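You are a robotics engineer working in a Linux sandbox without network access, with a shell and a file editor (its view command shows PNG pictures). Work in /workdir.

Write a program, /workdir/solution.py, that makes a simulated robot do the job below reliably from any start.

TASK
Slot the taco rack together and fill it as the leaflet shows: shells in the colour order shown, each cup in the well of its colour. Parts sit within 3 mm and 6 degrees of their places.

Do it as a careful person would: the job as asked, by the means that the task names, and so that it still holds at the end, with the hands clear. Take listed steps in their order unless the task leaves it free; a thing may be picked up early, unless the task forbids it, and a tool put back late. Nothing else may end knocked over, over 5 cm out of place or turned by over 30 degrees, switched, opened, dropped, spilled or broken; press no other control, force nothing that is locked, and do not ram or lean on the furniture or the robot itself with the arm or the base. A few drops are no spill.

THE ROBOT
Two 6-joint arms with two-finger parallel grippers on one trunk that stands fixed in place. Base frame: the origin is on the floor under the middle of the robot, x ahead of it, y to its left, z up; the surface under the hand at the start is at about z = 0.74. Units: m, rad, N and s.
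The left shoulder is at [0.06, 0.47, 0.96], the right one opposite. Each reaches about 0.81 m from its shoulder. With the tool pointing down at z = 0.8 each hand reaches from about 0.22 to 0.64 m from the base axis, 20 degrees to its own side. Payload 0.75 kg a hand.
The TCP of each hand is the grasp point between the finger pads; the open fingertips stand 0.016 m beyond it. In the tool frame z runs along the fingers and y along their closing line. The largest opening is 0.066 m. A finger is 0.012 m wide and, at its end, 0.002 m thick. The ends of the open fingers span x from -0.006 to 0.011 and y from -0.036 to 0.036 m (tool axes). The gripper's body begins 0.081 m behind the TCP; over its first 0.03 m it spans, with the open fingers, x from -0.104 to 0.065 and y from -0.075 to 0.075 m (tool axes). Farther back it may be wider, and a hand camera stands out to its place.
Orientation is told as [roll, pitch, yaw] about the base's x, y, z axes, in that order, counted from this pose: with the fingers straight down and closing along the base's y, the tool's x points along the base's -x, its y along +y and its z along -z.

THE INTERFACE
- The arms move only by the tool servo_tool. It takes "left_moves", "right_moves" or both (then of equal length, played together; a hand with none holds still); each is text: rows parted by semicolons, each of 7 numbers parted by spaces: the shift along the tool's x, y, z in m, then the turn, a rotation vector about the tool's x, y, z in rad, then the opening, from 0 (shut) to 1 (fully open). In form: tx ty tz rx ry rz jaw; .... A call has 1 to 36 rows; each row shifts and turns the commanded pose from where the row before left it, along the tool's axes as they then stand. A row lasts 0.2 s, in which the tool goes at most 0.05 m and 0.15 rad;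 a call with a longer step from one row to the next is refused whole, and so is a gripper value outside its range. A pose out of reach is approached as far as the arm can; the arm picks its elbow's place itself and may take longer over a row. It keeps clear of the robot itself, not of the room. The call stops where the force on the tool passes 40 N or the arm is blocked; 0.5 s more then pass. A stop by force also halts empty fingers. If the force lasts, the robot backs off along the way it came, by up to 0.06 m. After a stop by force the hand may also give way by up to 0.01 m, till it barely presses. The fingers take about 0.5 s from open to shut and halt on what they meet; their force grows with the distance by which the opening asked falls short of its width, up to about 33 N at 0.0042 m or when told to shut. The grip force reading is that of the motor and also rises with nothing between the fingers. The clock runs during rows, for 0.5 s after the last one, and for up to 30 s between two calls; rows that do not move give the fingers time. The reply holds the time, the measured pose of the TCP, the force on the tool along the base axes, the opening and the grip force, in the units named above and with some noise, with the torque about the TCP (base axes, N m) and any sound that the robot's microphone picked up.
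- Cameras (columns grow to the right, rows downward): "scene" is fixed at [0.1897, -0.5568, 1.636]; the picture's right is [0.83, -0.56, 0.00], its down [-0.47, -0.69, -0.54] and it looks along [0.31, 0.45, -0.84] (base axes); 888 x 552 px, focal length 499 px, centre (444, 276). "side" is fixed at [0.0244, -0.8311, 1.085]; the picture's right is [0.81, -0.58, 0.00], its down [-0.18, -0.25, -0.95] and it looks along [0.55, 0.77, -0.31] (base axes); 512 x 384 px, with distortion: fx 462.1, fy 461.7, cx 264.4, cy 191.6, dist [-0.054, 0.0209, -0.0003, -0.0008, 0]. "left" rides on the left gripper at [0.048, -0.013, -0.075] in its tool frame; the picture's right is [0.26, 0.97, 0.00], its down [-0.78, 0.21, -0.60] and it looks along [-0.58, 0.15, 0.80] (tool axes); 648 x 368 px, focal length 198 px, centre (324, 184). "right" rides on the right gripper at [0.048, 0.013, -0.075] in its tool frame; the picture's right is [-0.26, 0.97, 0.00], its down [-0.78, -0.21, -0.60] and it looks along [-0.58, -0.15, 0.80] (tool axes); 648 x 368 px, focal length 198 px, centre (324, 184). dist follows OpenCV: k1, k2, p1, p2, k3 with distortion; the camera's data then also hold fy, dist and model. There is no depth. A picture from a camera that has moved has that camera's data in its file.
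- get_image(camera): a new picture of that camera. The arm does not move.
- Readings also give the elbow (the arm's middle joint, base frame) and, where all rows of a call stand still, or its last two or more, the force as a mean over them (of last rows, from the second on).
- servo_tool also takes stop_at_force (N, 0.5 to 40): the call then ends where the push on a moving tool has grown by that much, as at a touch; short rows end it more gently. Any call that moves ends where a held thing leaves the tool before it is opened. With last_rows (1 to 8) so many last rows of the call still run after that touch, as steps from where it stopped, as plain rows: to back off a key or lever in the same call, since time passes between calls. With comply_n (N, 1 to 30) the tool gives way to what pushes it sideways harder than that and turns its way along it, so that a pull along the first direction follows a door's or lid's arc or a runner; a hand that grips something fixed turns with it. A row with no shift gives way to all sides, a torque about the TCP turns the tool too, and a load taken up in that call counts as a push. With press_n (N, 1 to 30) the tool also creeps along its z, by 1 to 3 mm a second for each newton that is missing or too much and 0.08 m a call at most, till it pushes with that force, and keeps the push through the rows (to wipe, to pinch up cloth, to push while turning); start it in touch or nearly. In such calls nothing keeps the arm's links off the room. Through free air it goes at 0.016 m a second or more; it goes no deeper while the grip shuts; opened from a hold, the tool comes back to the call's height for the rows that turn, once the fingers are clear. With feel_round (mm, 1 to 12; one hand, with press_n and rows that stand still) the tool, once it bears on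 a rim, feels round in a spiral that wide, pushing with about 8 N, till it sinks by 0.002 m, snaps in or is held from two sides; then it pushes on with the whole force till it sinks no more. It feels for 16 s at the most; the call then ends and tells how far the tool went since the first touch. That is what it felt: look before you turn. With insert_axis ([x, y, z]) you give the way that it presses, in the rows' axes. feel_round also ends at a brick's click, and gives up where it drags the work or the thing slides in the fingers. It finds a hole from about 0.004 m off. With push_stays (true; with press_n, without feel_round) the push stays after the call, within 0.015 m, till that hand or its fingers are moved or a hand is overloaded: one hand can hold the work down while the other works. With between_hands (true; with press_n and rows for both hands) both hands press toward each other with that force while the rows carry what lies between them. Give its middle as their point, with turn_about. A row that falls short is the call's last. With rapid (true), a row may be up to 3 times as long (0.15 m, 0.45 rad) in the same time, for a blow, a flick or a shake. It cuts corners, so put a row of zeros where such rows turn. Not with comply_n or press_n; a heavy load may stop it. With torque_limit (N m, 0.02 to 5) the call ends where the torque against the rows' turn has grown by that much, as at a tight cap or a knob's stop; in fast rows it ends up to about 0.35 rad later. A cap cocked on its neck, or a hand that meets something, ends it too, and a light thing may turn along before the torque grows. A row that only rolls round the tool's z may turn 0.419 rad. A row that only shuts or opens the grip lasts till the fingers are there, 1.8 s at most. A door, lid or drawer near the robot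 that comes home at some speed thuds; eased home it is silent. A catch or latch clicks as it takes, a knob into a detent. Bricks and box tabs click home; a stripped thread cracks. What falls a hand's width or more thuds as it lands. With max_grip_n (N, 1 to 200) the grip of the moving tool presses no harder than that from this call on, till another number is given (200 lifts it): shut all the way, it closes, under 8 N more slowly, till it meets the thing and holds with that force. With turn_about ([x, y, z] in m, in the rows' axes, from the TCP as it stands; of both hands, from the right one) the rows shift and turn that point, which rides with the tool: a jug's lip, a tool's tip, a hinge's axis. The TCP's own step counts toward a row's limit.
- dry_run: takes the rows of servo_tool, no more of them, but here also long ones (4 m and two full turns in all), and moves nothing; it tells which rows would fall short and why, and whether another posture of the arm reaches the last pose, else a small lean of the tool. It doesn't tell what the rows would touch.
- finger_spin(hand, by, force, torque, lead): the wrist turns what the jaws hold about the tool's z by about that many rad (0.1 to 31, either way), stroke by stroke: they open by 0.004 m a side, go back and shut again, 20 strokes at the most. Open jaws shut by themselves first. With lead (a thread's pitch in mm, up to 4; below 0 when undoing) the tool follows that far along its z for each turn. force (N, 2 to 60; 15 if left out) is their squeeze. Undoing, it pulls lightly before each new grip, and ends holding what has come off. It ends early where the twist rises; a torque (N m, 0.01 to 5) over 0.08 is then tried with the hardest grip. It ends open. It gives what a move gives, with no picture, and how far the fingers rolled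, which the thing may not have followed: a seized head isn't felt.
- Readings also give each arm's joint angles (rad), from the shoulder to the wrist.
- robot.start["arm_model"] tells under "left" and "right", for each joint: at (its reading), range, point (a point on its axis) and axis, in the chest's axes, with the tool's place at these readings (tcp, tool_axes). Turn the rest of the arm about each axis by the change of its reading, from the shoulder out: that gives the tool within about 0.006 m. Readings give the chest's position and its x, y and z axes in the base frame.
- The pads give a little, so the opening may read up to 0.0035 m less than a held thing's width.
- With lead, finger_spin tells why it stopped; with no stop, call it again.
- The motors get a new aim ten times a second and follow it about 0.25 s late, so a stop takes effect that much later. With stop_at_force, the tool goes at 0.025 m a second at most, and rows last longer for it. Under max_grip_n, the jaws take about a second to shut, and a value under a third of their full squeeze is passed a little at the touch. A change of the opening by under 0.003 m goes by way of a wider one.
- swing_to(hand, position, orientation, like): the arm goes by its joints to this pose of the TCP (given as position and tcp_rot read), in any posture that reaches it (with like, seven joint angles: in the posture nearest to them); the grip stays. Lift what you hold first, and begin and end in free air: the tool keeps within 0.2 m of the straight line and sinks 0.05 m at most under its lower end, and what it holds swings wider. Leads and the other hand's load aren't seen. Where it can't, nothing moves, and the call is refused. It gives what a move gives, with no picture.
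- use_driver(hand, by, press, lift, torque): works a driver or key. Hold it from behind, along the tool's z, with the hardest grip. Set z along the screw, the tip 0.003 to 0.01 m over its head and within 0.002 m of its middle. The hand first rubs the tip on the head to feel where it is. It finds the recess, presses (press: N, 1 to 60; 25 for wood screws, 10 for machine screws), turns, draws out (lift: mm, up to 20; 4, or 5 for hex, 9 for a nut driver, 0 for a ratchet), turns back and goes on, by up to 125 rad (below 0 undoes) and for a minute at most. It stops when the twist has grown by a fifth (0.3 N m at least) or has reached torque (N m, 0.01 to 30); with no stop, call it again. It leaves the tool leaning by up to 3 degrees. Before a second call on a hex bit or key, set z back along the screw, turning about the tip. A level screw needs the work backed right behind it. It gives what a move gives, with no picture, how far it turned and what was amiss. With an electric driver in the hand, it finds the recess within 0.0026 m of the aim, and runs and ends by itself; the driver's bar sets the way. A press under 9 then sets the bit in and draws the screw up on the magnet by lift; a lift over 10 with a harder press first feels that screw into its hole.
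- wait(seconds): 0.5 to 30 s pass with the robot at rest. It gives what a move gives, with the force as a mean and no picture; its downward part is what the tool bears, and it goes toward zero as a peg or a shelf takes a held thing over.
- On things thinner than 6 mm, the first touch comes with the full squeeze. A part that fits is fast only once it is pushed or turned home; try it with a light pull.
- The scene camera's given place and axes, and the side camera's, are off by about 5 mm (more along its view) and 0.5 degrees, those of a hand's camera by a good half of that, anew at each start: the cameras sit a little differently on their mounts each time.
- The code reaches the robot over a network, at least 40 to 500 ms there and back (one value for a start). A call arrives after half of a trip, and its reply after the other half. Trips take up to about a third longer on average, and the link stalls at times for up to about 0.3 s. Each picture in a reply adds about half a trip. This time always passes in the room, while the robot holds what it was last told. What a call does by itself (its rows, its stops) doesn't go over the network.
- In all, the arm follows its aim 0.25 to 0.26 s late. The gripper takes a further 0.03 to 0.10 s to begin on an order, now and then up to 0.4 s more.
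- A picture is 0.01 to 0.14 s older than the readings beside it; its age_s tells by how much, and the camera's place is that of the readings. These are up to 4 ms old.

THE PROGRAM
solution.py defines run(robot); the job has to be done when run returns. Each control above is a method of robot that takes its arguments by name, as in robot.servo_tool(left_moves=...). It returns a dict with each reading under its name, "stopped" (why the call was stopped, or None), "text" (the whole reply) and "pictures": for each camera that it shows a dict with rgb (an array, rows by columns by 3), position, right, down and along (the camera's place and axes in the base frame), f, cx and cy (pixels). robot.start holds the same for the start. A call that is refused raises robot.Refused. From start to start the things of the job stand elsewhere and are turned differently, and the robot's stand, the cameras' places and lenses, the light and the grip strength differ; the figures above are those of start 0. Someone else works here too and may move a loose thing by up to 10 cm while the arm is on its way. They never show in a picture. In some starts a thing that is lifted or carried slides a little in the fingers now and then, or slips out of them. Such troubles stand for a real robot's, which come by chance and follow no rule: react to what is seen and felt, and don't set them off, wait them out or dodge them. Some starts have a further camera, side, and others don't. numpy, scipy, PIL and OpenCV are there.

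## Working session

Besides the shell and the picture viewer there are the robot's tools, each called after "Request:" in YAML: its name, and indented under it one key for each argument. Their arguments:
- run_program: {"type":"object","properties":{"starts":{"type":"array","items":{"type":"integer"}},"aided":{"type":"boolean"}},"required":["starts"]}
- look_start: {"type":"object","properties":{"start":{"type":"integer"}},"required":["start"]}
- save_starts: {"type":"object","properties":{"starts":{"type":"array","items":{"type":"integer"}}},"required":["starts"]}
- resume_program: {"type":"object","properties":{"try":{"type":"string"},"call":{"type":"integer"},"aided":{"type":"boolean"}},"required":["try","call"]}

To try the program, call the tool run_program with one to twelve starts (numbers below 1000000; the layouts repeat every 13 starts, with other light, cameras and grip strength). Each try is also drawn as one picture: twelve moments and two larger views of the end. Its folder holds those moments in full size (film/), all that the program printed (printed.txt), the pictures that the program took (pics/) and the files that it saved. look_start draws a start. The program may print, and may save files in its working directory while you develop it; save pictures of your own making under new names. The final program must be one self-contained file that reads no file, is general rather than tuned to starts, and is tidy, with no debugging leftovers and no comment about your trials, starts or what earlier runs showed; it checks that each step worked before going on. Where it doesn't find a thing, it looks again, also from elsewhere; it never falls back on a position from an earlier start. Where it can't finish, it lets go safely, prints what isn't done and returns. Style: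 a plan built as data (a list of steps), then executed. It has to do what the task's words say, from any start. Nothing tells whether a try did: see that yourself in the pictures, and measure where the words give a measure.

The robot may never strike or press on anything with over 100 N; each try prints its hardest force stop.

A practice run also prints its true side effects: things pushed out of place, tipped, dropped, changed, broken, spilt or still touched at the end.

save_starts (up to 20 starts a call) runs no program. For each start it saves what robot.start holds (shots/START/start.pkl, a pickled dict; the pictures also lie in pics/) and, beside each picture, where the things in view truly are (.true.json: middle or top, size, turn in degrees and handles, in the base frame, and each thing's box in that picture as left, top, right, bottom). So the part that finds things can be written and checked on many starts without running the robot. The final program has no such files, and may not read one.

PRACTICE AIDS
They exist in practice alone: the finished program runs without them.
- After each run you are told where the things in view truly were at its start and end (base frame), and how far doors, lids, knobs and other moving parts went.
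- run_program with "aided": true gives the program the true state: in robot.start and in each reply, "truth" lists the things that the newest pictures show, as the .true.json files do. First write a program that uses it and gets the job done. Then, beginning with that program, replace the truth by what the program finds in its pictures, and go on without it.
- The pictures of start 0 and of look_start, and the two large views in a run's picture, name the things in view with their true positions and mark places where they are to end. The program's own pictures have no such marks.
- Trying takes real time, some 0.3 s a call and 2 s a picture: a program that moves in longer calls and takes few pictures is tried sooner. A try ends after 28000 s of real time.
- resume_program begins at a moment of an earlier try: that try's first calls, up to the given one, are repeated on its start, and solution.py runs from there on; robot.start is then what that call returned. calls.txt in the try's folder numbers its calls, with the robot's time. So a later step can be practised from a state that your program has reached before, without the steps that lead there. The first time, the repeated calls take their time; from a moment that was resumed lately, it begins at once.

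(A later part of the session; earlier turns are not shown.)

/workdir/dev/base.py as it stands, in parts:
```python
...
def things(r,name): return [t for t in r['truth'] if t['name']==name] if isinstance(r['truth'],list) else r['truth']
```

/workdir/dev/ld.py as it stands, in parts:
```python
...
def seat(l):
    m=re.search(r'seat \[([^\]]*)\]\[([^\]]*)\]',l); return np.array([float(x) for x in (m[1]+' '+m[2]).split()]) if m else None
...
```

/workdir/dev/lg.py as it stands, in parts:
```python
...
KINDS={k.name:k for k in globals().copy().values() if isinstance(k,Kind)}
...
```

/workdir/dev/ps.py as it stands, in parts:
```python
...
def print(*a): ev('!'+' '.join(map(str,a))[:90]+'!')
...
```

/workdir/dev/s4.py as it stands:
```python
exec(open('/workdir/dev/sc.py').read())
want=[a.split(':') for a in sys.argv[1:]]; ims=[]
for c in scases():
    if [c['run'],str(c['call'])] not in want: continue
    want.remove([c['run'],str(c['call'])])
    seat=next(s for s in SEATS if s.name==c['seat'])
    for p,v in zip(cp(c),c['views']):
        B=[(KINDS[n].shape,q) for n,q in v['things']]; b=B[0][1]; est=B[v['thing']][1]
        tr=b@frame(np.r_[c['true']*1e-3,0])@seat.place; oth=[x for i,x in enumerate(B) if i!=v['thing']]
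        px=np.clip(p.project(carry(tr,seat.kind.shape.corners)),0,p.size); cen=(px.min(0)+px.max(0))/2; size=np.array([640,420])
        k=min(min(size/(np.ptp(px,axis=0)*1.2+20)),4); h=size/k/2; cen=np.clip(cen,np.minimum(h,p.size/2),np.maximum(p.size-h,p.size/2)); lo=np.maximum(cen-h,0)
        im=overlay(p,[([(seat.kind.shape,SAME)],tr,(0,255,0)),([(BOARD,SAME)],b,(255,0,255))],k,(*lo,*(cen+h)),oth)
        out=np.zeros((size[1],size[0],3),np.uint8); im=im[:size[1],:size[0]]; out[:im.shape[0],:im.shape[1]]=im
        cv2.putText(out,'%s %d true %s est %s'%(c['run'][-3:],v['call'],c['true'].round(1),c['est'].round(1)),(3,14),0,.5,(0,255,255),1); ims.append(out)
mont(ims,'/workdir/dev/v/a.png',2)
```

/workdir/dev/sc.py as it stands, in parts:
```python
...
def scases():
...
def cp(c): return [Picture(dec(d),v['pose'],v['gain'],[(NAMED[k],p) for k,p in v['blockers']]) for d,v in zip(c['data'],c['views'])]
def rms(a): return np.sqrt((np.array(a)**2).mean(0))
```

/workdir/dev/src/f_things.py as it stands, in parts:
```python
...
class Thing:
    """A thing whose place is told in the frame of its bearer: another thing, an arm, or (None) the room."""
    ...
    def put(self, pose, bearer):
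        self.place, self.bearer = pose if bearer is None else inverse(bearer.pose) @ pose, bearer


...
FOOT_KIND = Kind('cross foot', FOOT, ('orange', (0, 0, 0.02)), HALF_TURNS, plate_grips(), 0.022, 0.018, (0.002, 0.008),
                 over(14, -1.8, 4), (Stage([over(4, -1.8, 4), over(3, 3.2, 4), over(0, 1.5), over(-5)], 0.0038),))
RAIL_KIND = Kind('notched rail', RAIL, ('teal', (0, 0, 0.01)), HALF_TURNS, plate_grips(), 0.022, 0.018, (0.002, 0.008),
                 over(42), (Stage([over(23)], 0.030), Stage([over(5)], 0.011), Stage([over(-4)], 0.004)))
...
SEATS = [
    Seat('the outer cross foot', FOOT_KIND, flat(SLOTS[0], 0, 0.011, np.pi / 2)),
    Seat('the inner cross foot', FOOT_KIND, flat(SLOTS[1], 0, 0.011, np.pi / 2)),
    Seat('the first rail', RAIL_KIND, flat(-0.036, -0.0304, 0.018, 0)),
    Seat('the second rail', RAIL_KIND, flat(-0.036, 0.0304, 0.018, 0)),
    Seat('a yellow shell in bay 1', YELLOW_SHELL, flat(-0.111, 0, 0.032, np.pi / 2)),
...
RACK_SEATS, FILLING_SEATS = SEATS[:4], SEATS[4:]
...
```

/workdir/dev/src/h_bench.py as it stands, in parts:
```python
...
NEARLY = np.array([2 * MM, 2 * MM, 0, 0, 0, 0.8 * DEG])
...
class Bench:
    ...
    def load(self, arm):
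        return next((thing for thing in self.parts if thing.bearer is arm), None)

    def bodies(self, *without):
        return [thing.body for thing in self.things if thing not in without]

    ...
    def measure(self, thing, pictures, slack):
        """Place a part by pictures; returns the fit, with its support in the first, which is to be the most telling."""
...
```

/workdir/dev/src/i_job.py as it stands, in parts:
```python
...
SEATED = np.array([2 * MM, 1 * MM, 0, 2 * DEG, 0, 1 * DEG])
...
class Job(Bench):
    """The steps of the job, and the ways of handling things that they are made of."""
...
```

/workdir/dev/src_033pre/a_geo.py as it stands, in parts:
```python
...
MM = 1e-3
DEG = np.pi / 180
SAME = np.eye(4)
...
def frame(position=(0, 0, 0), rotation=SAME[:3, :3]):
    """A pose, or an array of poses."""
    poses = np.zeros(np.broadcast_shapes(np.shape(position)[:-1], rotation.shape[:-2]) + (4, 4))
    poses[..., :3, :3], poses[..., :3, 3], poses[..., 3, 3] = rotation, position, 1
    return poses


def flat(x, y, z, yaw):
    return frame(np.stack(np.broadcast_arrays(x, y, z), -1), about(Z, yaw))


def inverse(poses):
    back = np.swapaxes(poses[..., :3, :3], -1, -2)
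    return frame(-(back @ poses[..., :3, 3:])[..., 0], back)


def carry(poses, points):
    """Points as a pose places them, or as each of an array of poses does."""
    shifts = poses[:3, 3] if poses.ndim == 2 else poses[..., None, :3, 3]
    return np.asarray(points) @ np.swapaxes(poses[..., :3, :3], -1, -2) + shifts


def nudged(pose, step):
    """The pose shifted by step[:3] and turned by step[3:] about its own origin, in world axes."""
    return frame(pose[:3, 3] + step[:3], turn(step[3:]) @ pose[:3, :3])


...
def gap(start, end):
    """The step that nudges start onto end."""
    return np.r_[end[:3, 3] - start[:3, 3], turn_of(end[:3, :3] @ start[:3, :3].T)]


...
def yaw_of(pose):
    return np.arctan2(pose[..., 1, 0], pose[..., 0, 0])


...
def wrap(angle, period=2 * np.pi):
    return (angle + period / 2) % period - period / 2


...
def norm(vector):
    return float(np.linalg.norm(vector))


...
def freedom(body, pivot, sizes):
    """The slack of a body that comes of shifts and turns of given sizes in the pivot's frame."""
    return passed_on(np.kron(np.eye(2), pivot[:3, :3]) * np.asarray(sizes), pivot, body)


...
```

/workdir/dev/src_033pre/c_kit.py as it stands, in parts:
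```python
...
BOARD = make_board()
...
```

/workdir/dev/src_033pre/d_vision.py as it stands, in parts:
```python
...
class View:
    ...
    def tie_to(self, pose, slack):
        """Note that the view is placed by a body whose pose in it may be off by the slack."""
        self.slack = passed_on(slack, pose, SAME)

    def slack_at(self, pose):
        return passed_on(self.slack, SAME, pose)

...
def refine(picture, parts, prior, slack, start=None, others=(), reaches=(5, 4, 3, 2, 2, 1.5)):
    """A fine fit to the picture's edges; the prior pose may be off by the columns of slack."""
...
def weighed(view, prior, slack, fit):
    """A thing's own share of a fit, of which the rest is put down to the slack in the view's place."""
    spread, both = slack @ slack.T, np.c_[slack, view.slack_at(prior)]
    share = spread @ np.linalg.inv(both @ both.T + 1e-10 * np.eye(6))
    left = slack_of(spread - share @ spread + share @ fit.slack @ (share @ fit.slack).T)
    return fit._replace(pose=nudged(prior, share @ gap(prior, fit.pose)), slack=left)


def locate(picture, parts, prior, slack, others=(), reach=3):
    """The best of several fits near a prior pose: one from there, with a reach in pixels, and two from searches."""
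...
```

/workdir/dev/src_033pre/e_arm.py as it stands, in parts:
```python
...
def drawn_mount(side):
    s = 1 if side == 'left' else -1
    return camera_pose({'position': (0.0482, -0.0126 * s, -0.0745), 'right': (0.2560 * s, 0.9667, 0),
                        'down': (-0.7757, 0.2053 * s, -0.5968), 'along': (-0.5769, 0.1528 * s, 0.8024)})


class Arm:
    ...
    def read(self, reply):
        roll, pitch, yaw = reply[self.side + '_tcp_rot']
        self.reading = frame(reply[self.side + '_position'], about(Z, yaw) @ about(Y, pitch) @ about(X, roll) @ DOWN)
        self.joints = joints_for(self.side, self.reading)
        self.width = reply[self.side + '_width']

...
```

```bash
cd /workdir/dev; cat > s7.py <<'E'
import pickle,numpy as np,collections
np.set_printoptions(linewidth=200,suppress=True,precision=2)
O=pickle.load(open('/tmp/s5_0.pkl','rb'))+pickle.load(open('/tmp/s5_1.pkl','rb')); rms=lambda a:np.sqrt((np.array(a)**2).mean(0))
G=collections.defaultdict(list)
for x in O: G[x['run'],x['case'],x['seat']].append(x)
for name in ('board','both'):
  ok=lambda x:x[name][4]>.4 and x[name][2]>.5 and x[name][5]>15
  for when in (('held',),('after',),('close','review')):
    gs=[[x for x in g if ok(x)] for g in G.values() if g[0]['when'] in when]; two=[g for g in gs if len(g)==2]
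    A=np.array([[x[name][0][:2] for x in g] for g in two]); S=np.array([[x[name][1][:2] for x in g] for g in two])
    print(name,when,len(gs),len(two),'first',rms(A[:,0]),'second',rms(A[:,1]),'common',np.sqrt(abs((A[:,0]*A[:,1]).mean(0))),'sig',np.median(S,0).ravel(),end=' fused ')
    for k in (1,1.5,2.5):
        w=1/S**2; w[:,0]/=k**2; print(rms((A*w).sum(1)/w.sum(1)),end=' ')
    print()
name='board'
for col in ('yellow','purple'):
    o=[x for x in O if x['own'] and col in x['seat'] and x[name][4]>.4 and x[name][2]>.5]; e=np.array([x[name][0][1]*np.sign(x['cam'][1]) for x in o]); print(col,len(o),e.mean(),e.std())
R=collections.defaultdict(list)
for x in O:
    if x['own'] and x[name][4]>.4 and x[name][2]>.5: R[x['run']].append((x['seat'][-1],round(x[name][0][1]*np.sign(x['cam'][1]),1)))
for r,v in R.items(): print(r,' '.join('%s:%+.1f'%t for t in sorted(v)))
E
python s7.py
```

```text
board ('held',) 108 102 first [1.17 1.16] second [0.47 0.8 ] common [0.36 0.44] sig [1.01 1.04 0.67 0.59] fused [0.52 0.68] [0.47 0.71] [0.46 0.75] 
board ('after',) 65 63 first [1.26 1.29] second [0.7  1.01] common [0.6  0.27] sig [1.   0.93 0.78 0.68] fused [0.67 0.8 ] [0.65 0.87] [0.66 0.95] 
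board ('close', 'review') 67 66 first [1.15 1.39] second [1.5  1.14] common [0.46 0.46] sig [0.94 0.93 0.97 0.78] fused [0.9  0.96] [0.95 0.93] [1.13 1.  ] 
both ('held',) 108 100 first [1.28 1.2 ] second [0.52 0.9 ] common [0.51 0.47] sig [0.9  0.91 0.57 0.52] fused [0.63 0.73] [0.56 0.78] [0.53 0.84] 
both ('after',) 65 63 first [1.32 1.35] second [0.78 1.25] common [0.68 0.43] sig [0.83 0.81 0.73 0.64] fused [0.77 0.94] [0.74 1.05] [0.75 1.15] 
both ('close', 'review') 67 64 first [1.13 1.33] second [1.39 1.29] common [0.46 0.64] sig [0.74 0.82 0.89 0.72] fused [0.97 1.01] [0.97 1.04] [1.04 1.14] 
yellow 89 0.022142302857619613 0.9966000395437979
purple 77 0.20353327736708782 0.7167168754569614
025_start130 1:-0.3 1:-0.1 1:+0.6 1:+1.0 1:+1.0 1:+1.4 2:-0.2 2:+0.1 3:+1.3 4:+0.3 4:+0.4 4:+1.3
025_start132 1:+1.8 1:+1.9 3:-1.0 3:-0.0 3:+0.1
025_start134 1:-0.8 1:+0.7 2:+0.3 2:+1.4 3:+0.3 3:+1.1 4:+0.2 4:+0.4 4:+0.7
025_start137 1:+0.3 1:+0.4 2:-0.4 2:+1.0 3:-0.3 3:+0.1 3:+0.8 4:-0.9 4:+0.8
025_start139 1:-0.8 1:-0.2 2:+0.2 2:+1.1 2:+1.8 3:+0.0 4:+0.1 4:+1.0
025_start140 1:-0.3 1:+1.2 2:-0.0 2:+0.7 3:-1.1 3:-1.0 4:-0.2 4:-0.2 4:+0.9
031_start145 1:+0.8 1:+0.9 1:+1.0 1:+1.5 2:-0.9 2:-0.4 2:+0.2 2:+0.5 3:+0.4 3:+1.3 4:-0.8 4:+0.4 4:+0.8
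031_start154 1:-1.6 1:-0.2 1:+0.2 2:-0.4 2:-0.4 3:-1.6 3:-0.9 3:+0.1 4:-0.4 4:-0.3
032_start143 2:-0.7 2:-0.1 3:-1.0 3:-0.2 3:-0.1 4:-0.9 4:-0.3 4:+1.1
032_start147 1:-0.8 1:+0.9 1:+1.8 2:-0.5 2:-0.5 2:-0.1 3:-0.5 3:-0.3 3:+1.3 4:-0.6 4:-0.5 4:-0.4
032_start148 1:-0.6 1:+0.2 2:-1.0 2:-0.2 3:-1.0 3:-0.4 3:-0.1 3:+0.9 4:-0.3 4:-0.3
032_start149 1:-1.1 1:+1.0 1:+1.2 2:+0.0 2:+0.1 2:+0.3 2:+0.3 2:+0.5 3:-0.9 3:+1.0 3:+1.4
032_start150 1:-0.4 1:-0.2 2:-0.3 2:-0.1 3:-1.6 3:-1.4 3:-1.3 3:-0.9 3:-0.7 3:-0.6 4:+0.3 4:+0.6
032_start152 1:-0.7 1:+0.2 1:+0.7 2:-0.9 2:+0.3 3:-0.6 3:+0.5 4:+0.8 4:+1.8
032_start153 1:-0.8 1:-0.6 2:-1.2 2:-0.5 3:+0.0 3:+0.4 4:+0.1 4:+0.6
032_start155 1:-0.9 1:+1.9 2:+0.7 3:+0.9 3:+1.0 3:+1.9
032_start156 1:-1.8 1:-1.6 1:+0.5 2:+1.2 3:-2.8 3:-1.6 3:-0.1 4:-0.2 4:+0.6
033_start149 4:+0.8 4:+0.9 4:+1.0 4:+1.0 4:+1.1 4:+2.3
```

```bash
cd /workdir/dev; export OMP_NUM_THREADS=1 OPENBLAS_NUM_THREADS=1; cat > s8.py <<'E'
"""stickiness of the shell fit and of the anchor"""
exec(open('/workdir/dev/sc.py').read())
if len(sys.argv)>2: exec(open(sys.argv[2]).read())
def one(c,p,v):
    B=[(KINDS[n].shape,q) for n,q in v['things']]; b=B[0][1]; seat=next(s for s in SEATS if s.name==c['seat']); me=v['thing']
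    hand=p.pose@inverse(drawn_mount(v['camera'])); slack=np.c_[freedom(b,b,NEARLY),freedom(b,hand,[.7*MM]*3+[.25*DEG]*3)*1.5]
    tr=frame(np.r_[c['true']*1e-3,0])@seat.place
    if abs(wrap(yaw_of(inverse(b)@B[me][1])-yaw_of(tr),np.pi))<.2: tr=tr@flat(0,0,0,wrap(yaw_of(inverse(b)@B[me][1])-yaw_of(tr),np.pi))
    out=dict(own=norm(hand[:3,3]-(b@tr)[:3,3])<.13,when=c['when'],run=c['run'],call=v['call'],sh=[],an=[])
    for d in (-3,0,3):
        pose=b@frame(Y*d*MM)@tr
        f=refine(p,[(seat.kind.shape,SAME)],pose,freedom(pose,pose,[4*MM,4*MM,1e-5,2*DEG,1e-4,1*DEG]),None,[x for i,x in enumerate(B) if i!=me],(7,6,5,4,3,2.5,2,2,1.5,1.5))
        out['sh'].append(((carry(inverse(b)@f.pose,seat.kind.middle)-carry(tr,seat.kind.middle))[1]*1e3,f.support,f.count))
        a=refine(p,[(BOARD,SAME)],b@frame(Y*d*MM*.67),slack,None,B[1:],(3,2.5,2,2,1.5,1.5))
        out['an'].append((carry(inverse(b)@a.pose,carry(tr,seat.kind.middle))[1]*1e3-c['true'][1],a.support,a.count))
    return out
O=[]
for c in scases()[int(sys.argv[1])::4]:
    if abs(c['true']).max()>5: continue
    for p,v in zip(cp(c),c['views']): O.append(one(c,p,v))
pickle.dump(O,open('/tmp/s8_%s.pkl'%sys.argv[1],'wb'))
E
cat > s9.py <<'E'
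import pickle,numpy as np
np.set_printoptions(linewidth=200,suppress=True,precision=2)
O=pickle.load(open('/tmp/s8_0.pkl','rb'))+pickle.load(open('/tmp/s8_1.pkl','rb'))
for own in (True,False):
  for k in ('sh','an'):
    A=np.array([x[k] for x in O if x['own']==own and x[k][1][1]>.45]); sp=(A[:,2,0]-A[:,0,0])/(6 if k=='sh' else 4)
    print(own,k,len(A),'kept share of start offset: pct',np.percentile(sp,[10,50,75,90,97]),'rms',np.sqrt((A[:,:,0]**2).mean(0)),'count',np.percentile(A[:,1,2],[10,50,90]))
E
time (python s8.py 0 & python s8.py 1; wait); python s9.py
```

```text
True sh 82 kept share of start offset: pct [0.03 0.1  0.19 0.31 0.55] rms [1.15 0.98 1.07] count [ 77.   98.  115.8]
True an 84 kept share of start offset: pct [0.03 0.07 0.19 0.36 0.65] rms [0.51 0.09 0.52] count [ 72.6 197.  252.7]
False sh 153 kept share of start offset: pct [0.03 0.1  0.18 0.27 0.42] rms [1.32 1.22 1.5 ] count [ 56.   85.  117.6]
False an 153 kept share of start offset: pct [0.07 0.14 0.21 0.35 0.54] rms [0.59 0.27 0.48] count [ 53.   84.  151.4]
real	0m48.995s
user	1m34.047s
sys	0m0.749s
```

```bash
cd /workdir/dev; export OMP_NUM_THREADS=1 OPENBLAS_NUM_THREADS=1; cat > sv.py <<'E'
"""variants of the seated measurement"""
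exec(open('/workdir/dev/sc.py').read())
import types,copy
RACK=[(s.kind.shape,s.place) for s in RACK_SEATS]
def prep(c,rng,mode):
    v=c['views'][-1]; job=Job.__new__(Job); job.things=[Thing(KINDS[n],p) for n,p in v['things']]; job.board=job.things[0]
    for t in job.things[1:]: t.put(t.pose,job.board)
    th=job.things[v['thing']]; P=cp(c); b=job.board.pose; plates=[t for t in job.things if t.kind in(FOOT_KIND,RAIL_KIND)]
    for p,w in zip(P,c['views']):
        hand=p.pose@inverse(drawn_mount(w['camera'])); slack=np.c_[freedom(b,b,NEARLY),freedom(b,hand,[.7*MM]*3+[.25*DEG]*3)*1.5]
        st=b@frame(rng.normal(0,1e-3,3)*(1,1,.5))
        if mode=='board': a=refine(p,[(BOARD,SAME)],st,slack,None,job.bodies(job.board))
        else:
            a=refine(p,[(BOARD,SAME)]+RACK,st,slack,None,job.bodies(job.board,*plates))
            if mode=='then': a=refine(p,[(BOARD,SAME)],st,slack,a.pose,job.bodies(job.board),(2,2,1.5,1.5))
        good=a.support>.55 and a.count>25
        if good: p.pose=b@inverse(a.pose)@p.pose
        p.tie_to(b,a.slack if good else slack)
    seat=next(s for s in SEATS if s.name==c['seat'])
    off=inverse(seat.place)@th.place; th.place=seat.place@flat(*(off[:2,3]+rng.normal(0,1,2)*(1.5e-3,.7e-3)),0,yaw_of(off))
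    return job,th,P,seat
def vA(job,th,P):
    for _ in range(2): f=job.measure(th,P,freedom(th.pose,th.pose,SEATED))
    return f.pose
def indep(job,th,P,free,sizes=(4*MM,2*MM,1e-5,2*DEG,1e-4,1*DEG),rounds=1):
    pose=th.pose
    for _ in range(rounds):
        slack=freedom(pose,pose,sizes); W=np.zeros((2,2)); s=np.zeros(2)
        for p in P:
            f=refine(p,[(th.kind.shape,SAME)],pose,np.c_[slack,p.slack_at(pose)*free],None,job.bodies(th),(7,6,5,4,3,2.5,2,2,1.5,1.5))
            if f.support>.4 and f.count>15:
                u=np.c_[f.slack,p.slack_at(pose)][:2]; w=np.linalg.inv(u@u.T); W+=w; s+=w@(carry(f.pose,th.kind.middle)-carry(pose,th.kind.middle))[:2]
        if W.any(): pose=frame(np.r_[np.linalg.solve(W,s),0])@pose
    return pose
VAR=dict(A=vA,B=lambda *a:indep(*a,0),B2=lambda *a:indep(*a,0,rounds=2),C=lambda *a:indep(*a,1))
if len(sys.argv)>2: exec(open(sys.argv[2]).read())
O=[]
for i,c in enumerate(scases()[int(sys.argv[1])::2]):
    if abs(c['true']).max()>5 or c['when']=='review' and i%2: continue
    for mode in globals().get('MODES',('board','then')):
        job,th,P,seat=prep(c,np.random.default_rng(i),mode); pl=th.place
        for k,f in VAR.items():
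            th.place=pl; q=f(job,th,P); O.append((c['run'],c['call'],c['when'],mode+k,(carry(inverse(job.board.pose)@q,seat.kind.middle)-seat.place[:3,3])[:2]*1e3-c['true']))
pickle.dump(O,open('/tmp/sv_%s.pkl'%sys.argv[1],'wb'))
E
cat > sw.py <<'E'
import pickle,numpy as np
np.set_printoptions(linewidth=200,suppress=True,precision=2)
O=pickle.load(open('/tmp/sv_0.pkl','rb'))+pickle.load(open('/tmp/sv_1.pkl','rb')); rms=lambda a:np.sqrt((np.array(a)**2).mean(0))
for k in dict.fromkeys(x[3] for x in O):
    print('%-10s'%k,*['%s %s max %.1f |'%(w[0],rms(e),abs(e[:,1]).max()) for w in (('held',),('after',),('close','review')) for e in [np.array([x[4] for x in O if x[3]==k and x[2] in w])]])
E
time (python sv.py 0 & python sv.py 1; wait); python sw.py
```

```text
boardA     held [0.92 1.24] max 6.9 | after [0.81 1.03] max 3.6 | close [0.99 1.63] max 5.3 |
boardB     held [0.8  0.94] max 4.2 | after [0.8  1.15] max 4.3 | close [0.91 1.26] max 3.2 |
boardB2    held [0.76 0.87] max 2.4 | after [0.88 1.21] max 4.7 | close [1.   1.26] max 3.2 |
boardC     held [0.81 0.9 ] max 2.7 | after [0.77 1.1 ] max 4.5 | close [0.91 1.27] max 3.4 |
thenA      held [0.92 1.27] max 7.1 | after [0.78 1.05] max 3.7 | close [1.01 1.62] max 5.4 |
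thenB      held [0.81 0.95] max 4.3 | after [0.78 1.13] max 4.3 | close [0.91 1.25] max 3.2 |
thenB2     held [0.76 0.86] max 2.4 | after [0.87 1.17] max 4.6 | close [1.   1.25] max 3.2 |
thenC      held [0.81 0.91] max 2.6 | after [0.76 1.08] max 4.2 | close [0.91 1.25] max 3.4 |
real	7m45.460s
user	15m5.575s
sys	0m0.780s
```

```bash
cd /workdir/dev; cat >> sw.py <<'E'
import sys
for k in sys.argv[1:]:
    for w in (('held',),('after',),('close','review')):
        e=np.array([x[4] for x in O if x[3]==k and x[2] in w]); print(k,w,np.percentile(abs(e[:,0]),[50,68,90,95]),np.percentile(abs(e[:,1]),[50,68,90,95]))
    print(' '.join('%s:%d%s%s'%(x[0],x[1],x[2][0],x[4].round(1)) for x in O if x[3]==k and abs(x[4][1])>1.9))
E
python sw.py boardA boardB2 | tail -8
```

```text
boardA ('held',) [0.53 0.74 1.42 1.8 ] [0.8  1.1  1.76 1.99]
boardA ('after',) [0.49 0.84 1.29 1.52] [0.64 0.88 1.62 1.75]
boardA ('close', 'review') [0.62 0.89 1.72 1.93] [0.69 1.24 2.01 3.41]
025_start130:431h[-1.5  2. ] 025_start140:482h[ 0.2 -1.9] 031_start145:457a[ 0.8 -3.6] 031_start154:397h[-1.7 -6.9] 032_start143:618r[-1.6  1.9] 032_start149:412h[1.  2.2] 032_start149:434a[0.8 2.8] 032_start153:482h[-0.7 -2. ] 033_start149:723c[-0.2  1.9] 033_start149:742c[1.6 5.1] 033_start149:822h[-0.1  1.9] 025_start130:334h[0.2 2.2] 025_start140:557r[ 1.4 -2.1] 031_start145:451h[ 0.5 -2. ] 031_start145:628a[-0. -2.] 031_start154:652r[0.6 3. ] 032_start143:404h[ 0.  -1.9] 032_start156:411h[3.8 2.7] 033_start149:750c[0.1 5.3]
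boardB2 ('held',) [0.48 0.65 1.06 1.6 ] [0.51 0.88 1.34 1.85]
boardB2 ('after',) [0.57 0.93 1.52 1.68] [0.69 1.12 1.62 2.54]
boardB2 ('close', 'review') [0.62 0.9  1.67 1.93] [0.78 1.11 1.81 2.97]
025_start132:322h[ 1.  -2.1] 031_start145:347a[0.4 2.8] 032_start143:618r[-1.7  2.1] 032_start149:412h[0.7 2.4] 032_start149:434a[1.  4.7] 032_start156:354h[0.3 2.2] 033_start149:742c[-0.2  3.2] 025_start132:328a[ 1.  -2.6] 025_start139:316a[ 1.7 -3. ] 025_start139:487a[-0.2 -2.1] 025_start140:398h[1.2 2.3] 031_start154:652r[1. 3.] 032_start149:428h[0.1 1.9] 032_start156:411h[3.  2.3] 033_start149:750c[-0.4  3. ]
```

```bash
cd /workdir/dev; export OMP_NUM_THREADS=1 OPENBLAS_NUM_THREADS=1; python s4.py 032_start149:434 025_start139:316 031_start145:347
```

```text
(no output)
```

View /workdir/dev/v/a.png

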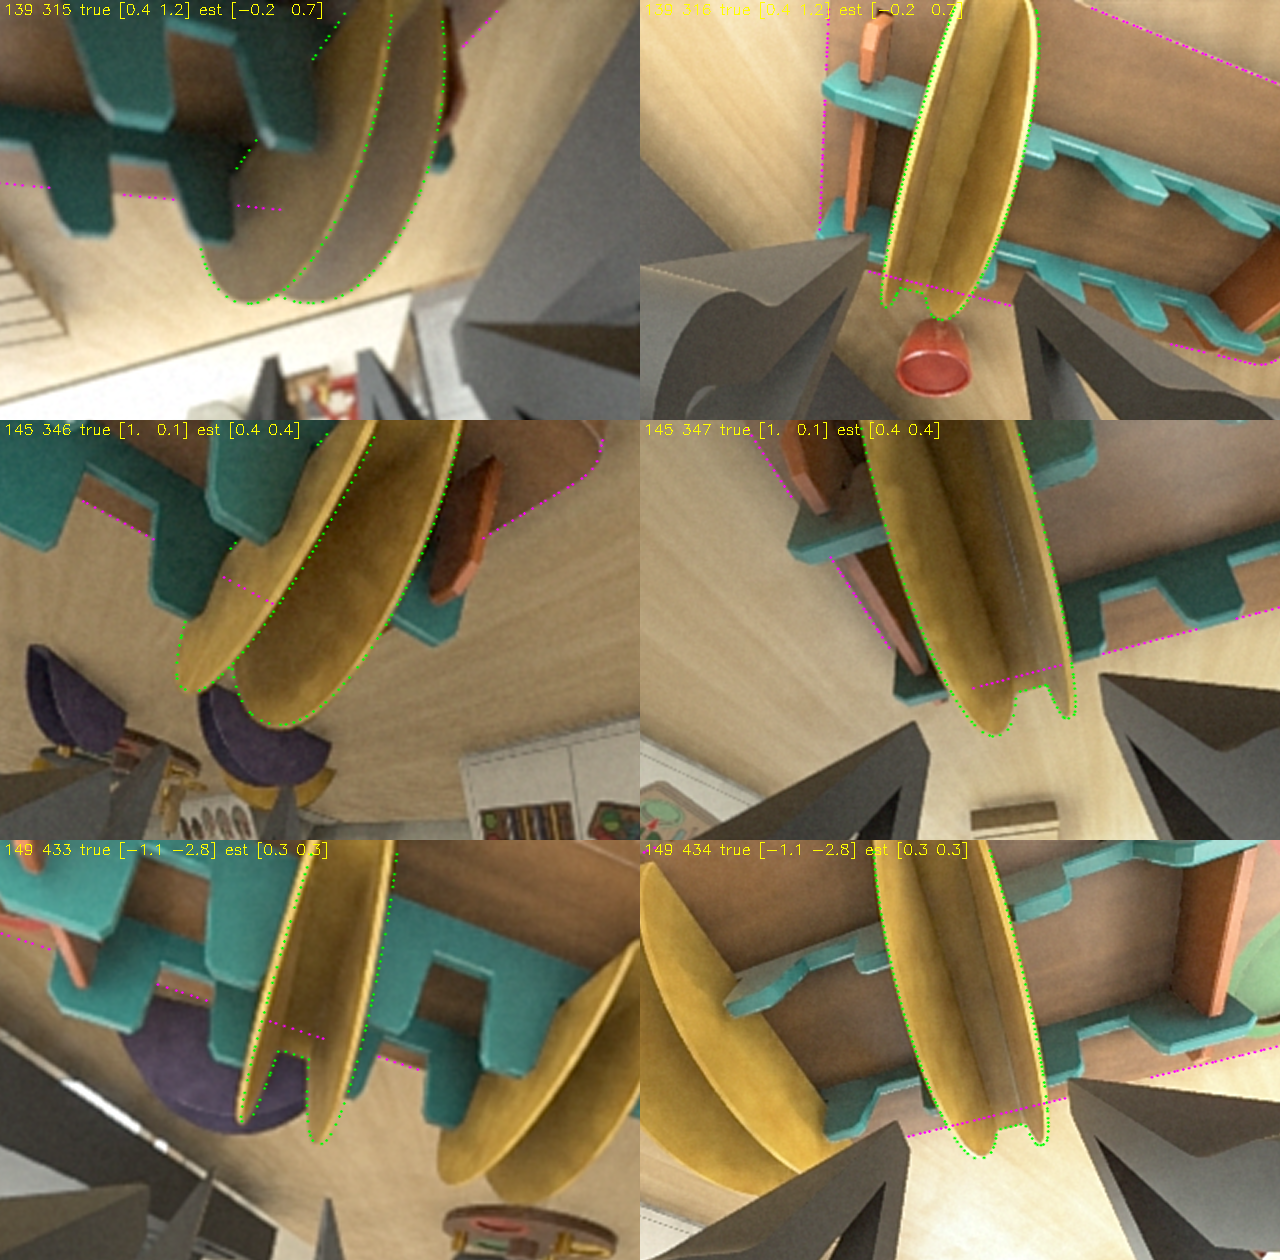

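```bash
cd /workdir/dev; export OMP_NUM_THREADS=1 OPENBLAS_NUM_THREADS=1; cat > /tmp/v.py <<'E'
MODES=('then',)
SZ=np.array([4*MM,2*MM,0,2*DEG,0,1.5*DEG]); RE=(7,6,5,4,3,2.5,2,2,1.5,1.5)
def fuse(job,th,P,rounds,loc=False,sz=SZ):
    home=th.pose; W=np.zeros((6,6)); s=np.zeros(6)
    for p in P:
        pose=home
        for _ in range(rounds):
            slack=freedom(pose,pose,sz); a=(p,[(th.kind.shape,SAME)],pose,np.c_[slack,p.slack_at(pose)])
            f=locate(*a,job.bodies(th),7) if loc else refine(*a,None,job.bodies(th),RE)
            f=weighed(p,pose,slack,f); pose=f.pose
        if f.support>.4 and f.count>15:
            w=np.linalg.inv(f.slack@f.slack.T+1e-10*np.eye(6)); W+=w; s+=w@gap(home,pose)
    return nudged(home,np.linalg.solve(W,s)) if W.any() else home
VAR=dict(D1=lambda *a:fuse(*a,1),D2=lambda *a:fuse(*a,2),E=lambda *a:fuse(*a,1,True),F=lambda *a:fuse(*a,2,False,SZ*(.6,.6,1,1,1,1)))
E
time (python sv.py 0 /tmp/v.py & python sv.py 1 /tmp/v.py; wait); python sw.py thenD2 thenE
```

```text
thenD1     held [0.86 1.08] max 5.3 | after [0.74 1.06] max 3.5 | close [0.85 1.18] max 3.0 |
thenD2     held [0.79 0.9 ] max 2.5 | after [0.79 1.01] max 2.0 | close [0.84 1.13] max 2.9 |
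thenE      held [0.84 0.91] max 2.6 | after [0.77 0.99] max 2.2 | close [0.87 1.22] max 2.9 |
thenF      held [0.9  1.05] max 3.8 | after [0.78 0.99] max 2.0 | close [0.85 1.16] max 2.8 |
thenD2 ('held',) [0.5  0.69 1.08 1.45] [0.55 0.95 1.4  1.67]
thenD2 ('after',) [0.47 0.7  1.32 1.51] [0.66 1.13 1.73 1.95]
thenD2 ('close', 'review') [0.49 0.79 1.31 1.75] [0.63 1.02 1.84 2.46]
025_start134:391a[ 0. -2.] 032_start149:412h[1.  2.5] 033_start149:742c[-0.1  2.4] 025_start132:328a[ 0.7 -2. ] 025_start139:487a[-0.3 -2. ] 025_start140:398h[1.  2.2] 031_start154:652r[0.8 2.9] 032_start149:428h[0.  2.4] 032_start156:411h[3.3 2.4] 033_start149:750c[-0.3  2.6] 033_start149:828a[-0.2  2. ]
thenE ('held',) [0.48 0.65 1.04 1.63] [0.57 0.94 1.5  1.66]
thenE ('after',) [0.53 0.79 1.26 1.44] [0.71 1.04 1.72 1.91]
thenE ('close', 'review') [0.55 0.76 1.44 1.82] [0.8  1.21 1.76 2.72]
031_start154:397h[-1.  -2.1] 032_start143:542h[ 1.4 -2. ] 032_start149:412h[0.9 2.3] 032_start149:434a[-0.3  1.9] 033_start149:742c[-0.3  2.7] 025_start130:437a[-1.7  2.2] 025_start139:487a[-0.3 -2. ] 025_start140:488a[ 0.2 -1.9] 031_start154:652r[0.7 2.9] 032_start149:428h[0.1 2.2] 032_start156:411h[3.9 2.6] 033_start149:750c[-0.4  2.9]
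real	3m30.748s
user	6m49.609s
sys	0m0.751s
```

```bash
cd /workdir/dev; grep -n "def sits" -A62 src/i_job.py; grep -n "def doubt" -A26 src/h_bench.py; grep -n "def anchor" -A10 src/h_bench.py
```

```text
319:    def sits(self, thing, seat, pictures, leeway=None):
320-        """Whether the pictures show a part down in its seat, and near enough to its middle."""
321-        kind, home = thing.kind, self.board.pose @ seat.place
322-        support = self.measure(thing, pictures, freedom(thing.pose, thing.pose @ frame(kind.middle), LOOSE)).support
323-        off = inverse(home) @ thing.pose
324-        if support < LIKELY or abs(kind.height(off)) > kind.stages[-1].gate or lean_of(off) > 2 * MOST_ASKEW:
325-            return False
326-        thing.put(home @ flat(*off[:2, 3], 0, yaw_of(off)), thing.bearer)
327-        doubt = norm(self.measure(thing, pictures, freedom(thing.pose, thing.pose, SEATED)).slack[:2])
328-        distance, angle = misplacement(kind, thing.pose, home)
329-        return np.hypot(distance, doubt) < (leeway or kind.leeway) and angle < MOST_ASKEW
330-
331-    def close_look(self, thing):
332-        """Pictures of a part on the board from both hands, each placed to see it well."""
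333-        self.withdraw()
334-        watchers = [arm for arm in self.arms.values() if self.watch(arm, thing, thing.pose)]
335-        if not watchers:
336-            raise Trouble(f'no camera can be brought to the {thing.kind.name}')
337-        watchers.sort(key=lambda arm: -norm(gap(arm.pose, thing.pose)[:3]))
338-        return self.pictures_of_rack(watchers)
339-
340-    def install(self, seat):
341-        """Fill a seat, unless a second look shows that the part that was left there sits well after all."""
342-        self.survey()
343-        for thing in self.left_in(seat):
344-            if self.sits(thing, seat, self.close_look(thing)):
345-                break
346-        else:
347-            arm = next((arm for arm in self.arms.values() if self.load(arm)), None) or self.fetch(seat)
348-            thing = self.load(arm)
349-            watchers = self.set_in(arm, thing, seat)
350-            if not self.sits(thing, seat, self.pictures_of_rack([*watchers, arm])):
351-                raise Trouble(f'the {thing.kind.name} does not sit well')
352-        self.filled[seat.name] = thing
353-
354-    def review(self, seat):
355-        """Look at a part once more, and set it in again if it has shifted."""
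356-        thing = self.filled.get(seat.name)
357-        if not (thing and self.sits(thing, seat, self.close_look(thing), 1.2 * seat.kind.leeway)):
358-            self.filled.pop(seat.name, None)
359-            self.install(seat)
360-
361-    def withdraw(self):
362-        for arm in self.arms.values():
363-            self.park(arm)
364-
365-    def recover(self, afresh):
366-        """After trouble, get the hands into free air and put down what they hold; a plate only to start afresh."""
367-        for arm in self.arms.values():
368-            load = self.load(arm)
369-            if not load and arm.width < 0.058:
370-                arm.set_jaws(arm.width + 0.008)
371-            self.lift_clear(arm)
372-            if load and not self.holds(arm, load):
373-                load.put(level(load.pose), None)
374-                load.lost = True
375-            if not arm.on_track:
376-                arm.swing(arm.pose)
377-        for arm in self.arms.values():
378-            if self.load(arm) and (afresh or self.load(arm).kind.stands):
379-                self.free_hand(arm)
380-
381-
100:    def doubt(self, arm, tool, thing, pose):
101-        """How far (in mm, squared) the ends of a thing at a pose might be off on the board, once seen from a tool pose."""
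102-        view, shape, others = arm.view_from(tool), thing.kind.shape, self.bodies(thing, self.board) + self.other(arm).bodies
103-        view.tie_to(self.board.pose, foresee(view, BOARD, self.board.pose, self.board_slack(arm), [*others, (shape, pose)]).slack)
104-        slack = freedom(pose, pose, LOOSE)
105-        fit = weighed(view, pose, slack, foresee(view, shape, pose, np.c_[slack, view.slack_at(pose)], others))
106-        return np.sum((fit.slack.T * np.repeat([1, shape.radius / 2], 3) / MM) ** 2)
107-
108-    def watch(self, arm, thing, pose, bodies=()):
109-        """Put a hand where its camera best sees a thing at a pose, and the board; tells whether there is such a place."""
110-        tools = viewpoints(arm, carry(pose, thing.kind.middle), (0.2, 0.24, 0.29), range(-60, 61, 30), (22, 32, 45, 60, 72), (12, 24))
111-        clear = self.clear_viewpoints(arm, np.array([*tools, arm.goal]), [*bodies, *self.other(arm).bodies])
112-        options = [(cost + 10 * self.doubt(arm, tool, thing, pose), tool) for cost, tool in clear[:300]]
113-        tried = []
114-        for _, tool in sorted(options, key=lambda option: option[0])[:16]:
115-            if len(tried) < 2 and all(norm(gap(tool, other)[:3]) > 0.06 for other in tried):
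116-                arm.set_jaws(OPEN, wait=False)
117-                way, points = self.way_to(arm, tool)
118-                if way and not self.in_the_way(self.other(arm), way, points):
119-                    arm.follow(way)
120-                    tried.append(tool)
121-                    if self.anchor(arm, arm.look()):
122-                        break
123-        return bool(tried)
124-
125-    # ------------------------------------------------------------ finding things
126-
215:    def anchor(self, arm, picture):
216-        """The fit of the board, with the rack once that stands, to a hand's picture; None where that shows too little."""
217-        rack = RACK_SEATS if all(seat.name in self.filled for seat in RACK_SEATS) else []
218-        parts = [(BOARD, SAME), *((seat.kind.shape, seat.place) for seat in rack)]
219-        others = self.bodies(self.board, *(self.filled[seat.name] for seat in rack)) + self.other(arm).bodies
220-        fit = locate(picture, parts, level(self.board.pose), self.board_slack(arm), others)
221-        return fit if fit.support > 0.55 and fit.count > 25 else None
222-
223-    def pictures_of_rack(self, arms):
224-        """A picture from each hand, placed so that all agree on the board as the last one sees it."""
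225-        pictures = [arm.look() for arm in arms]
```

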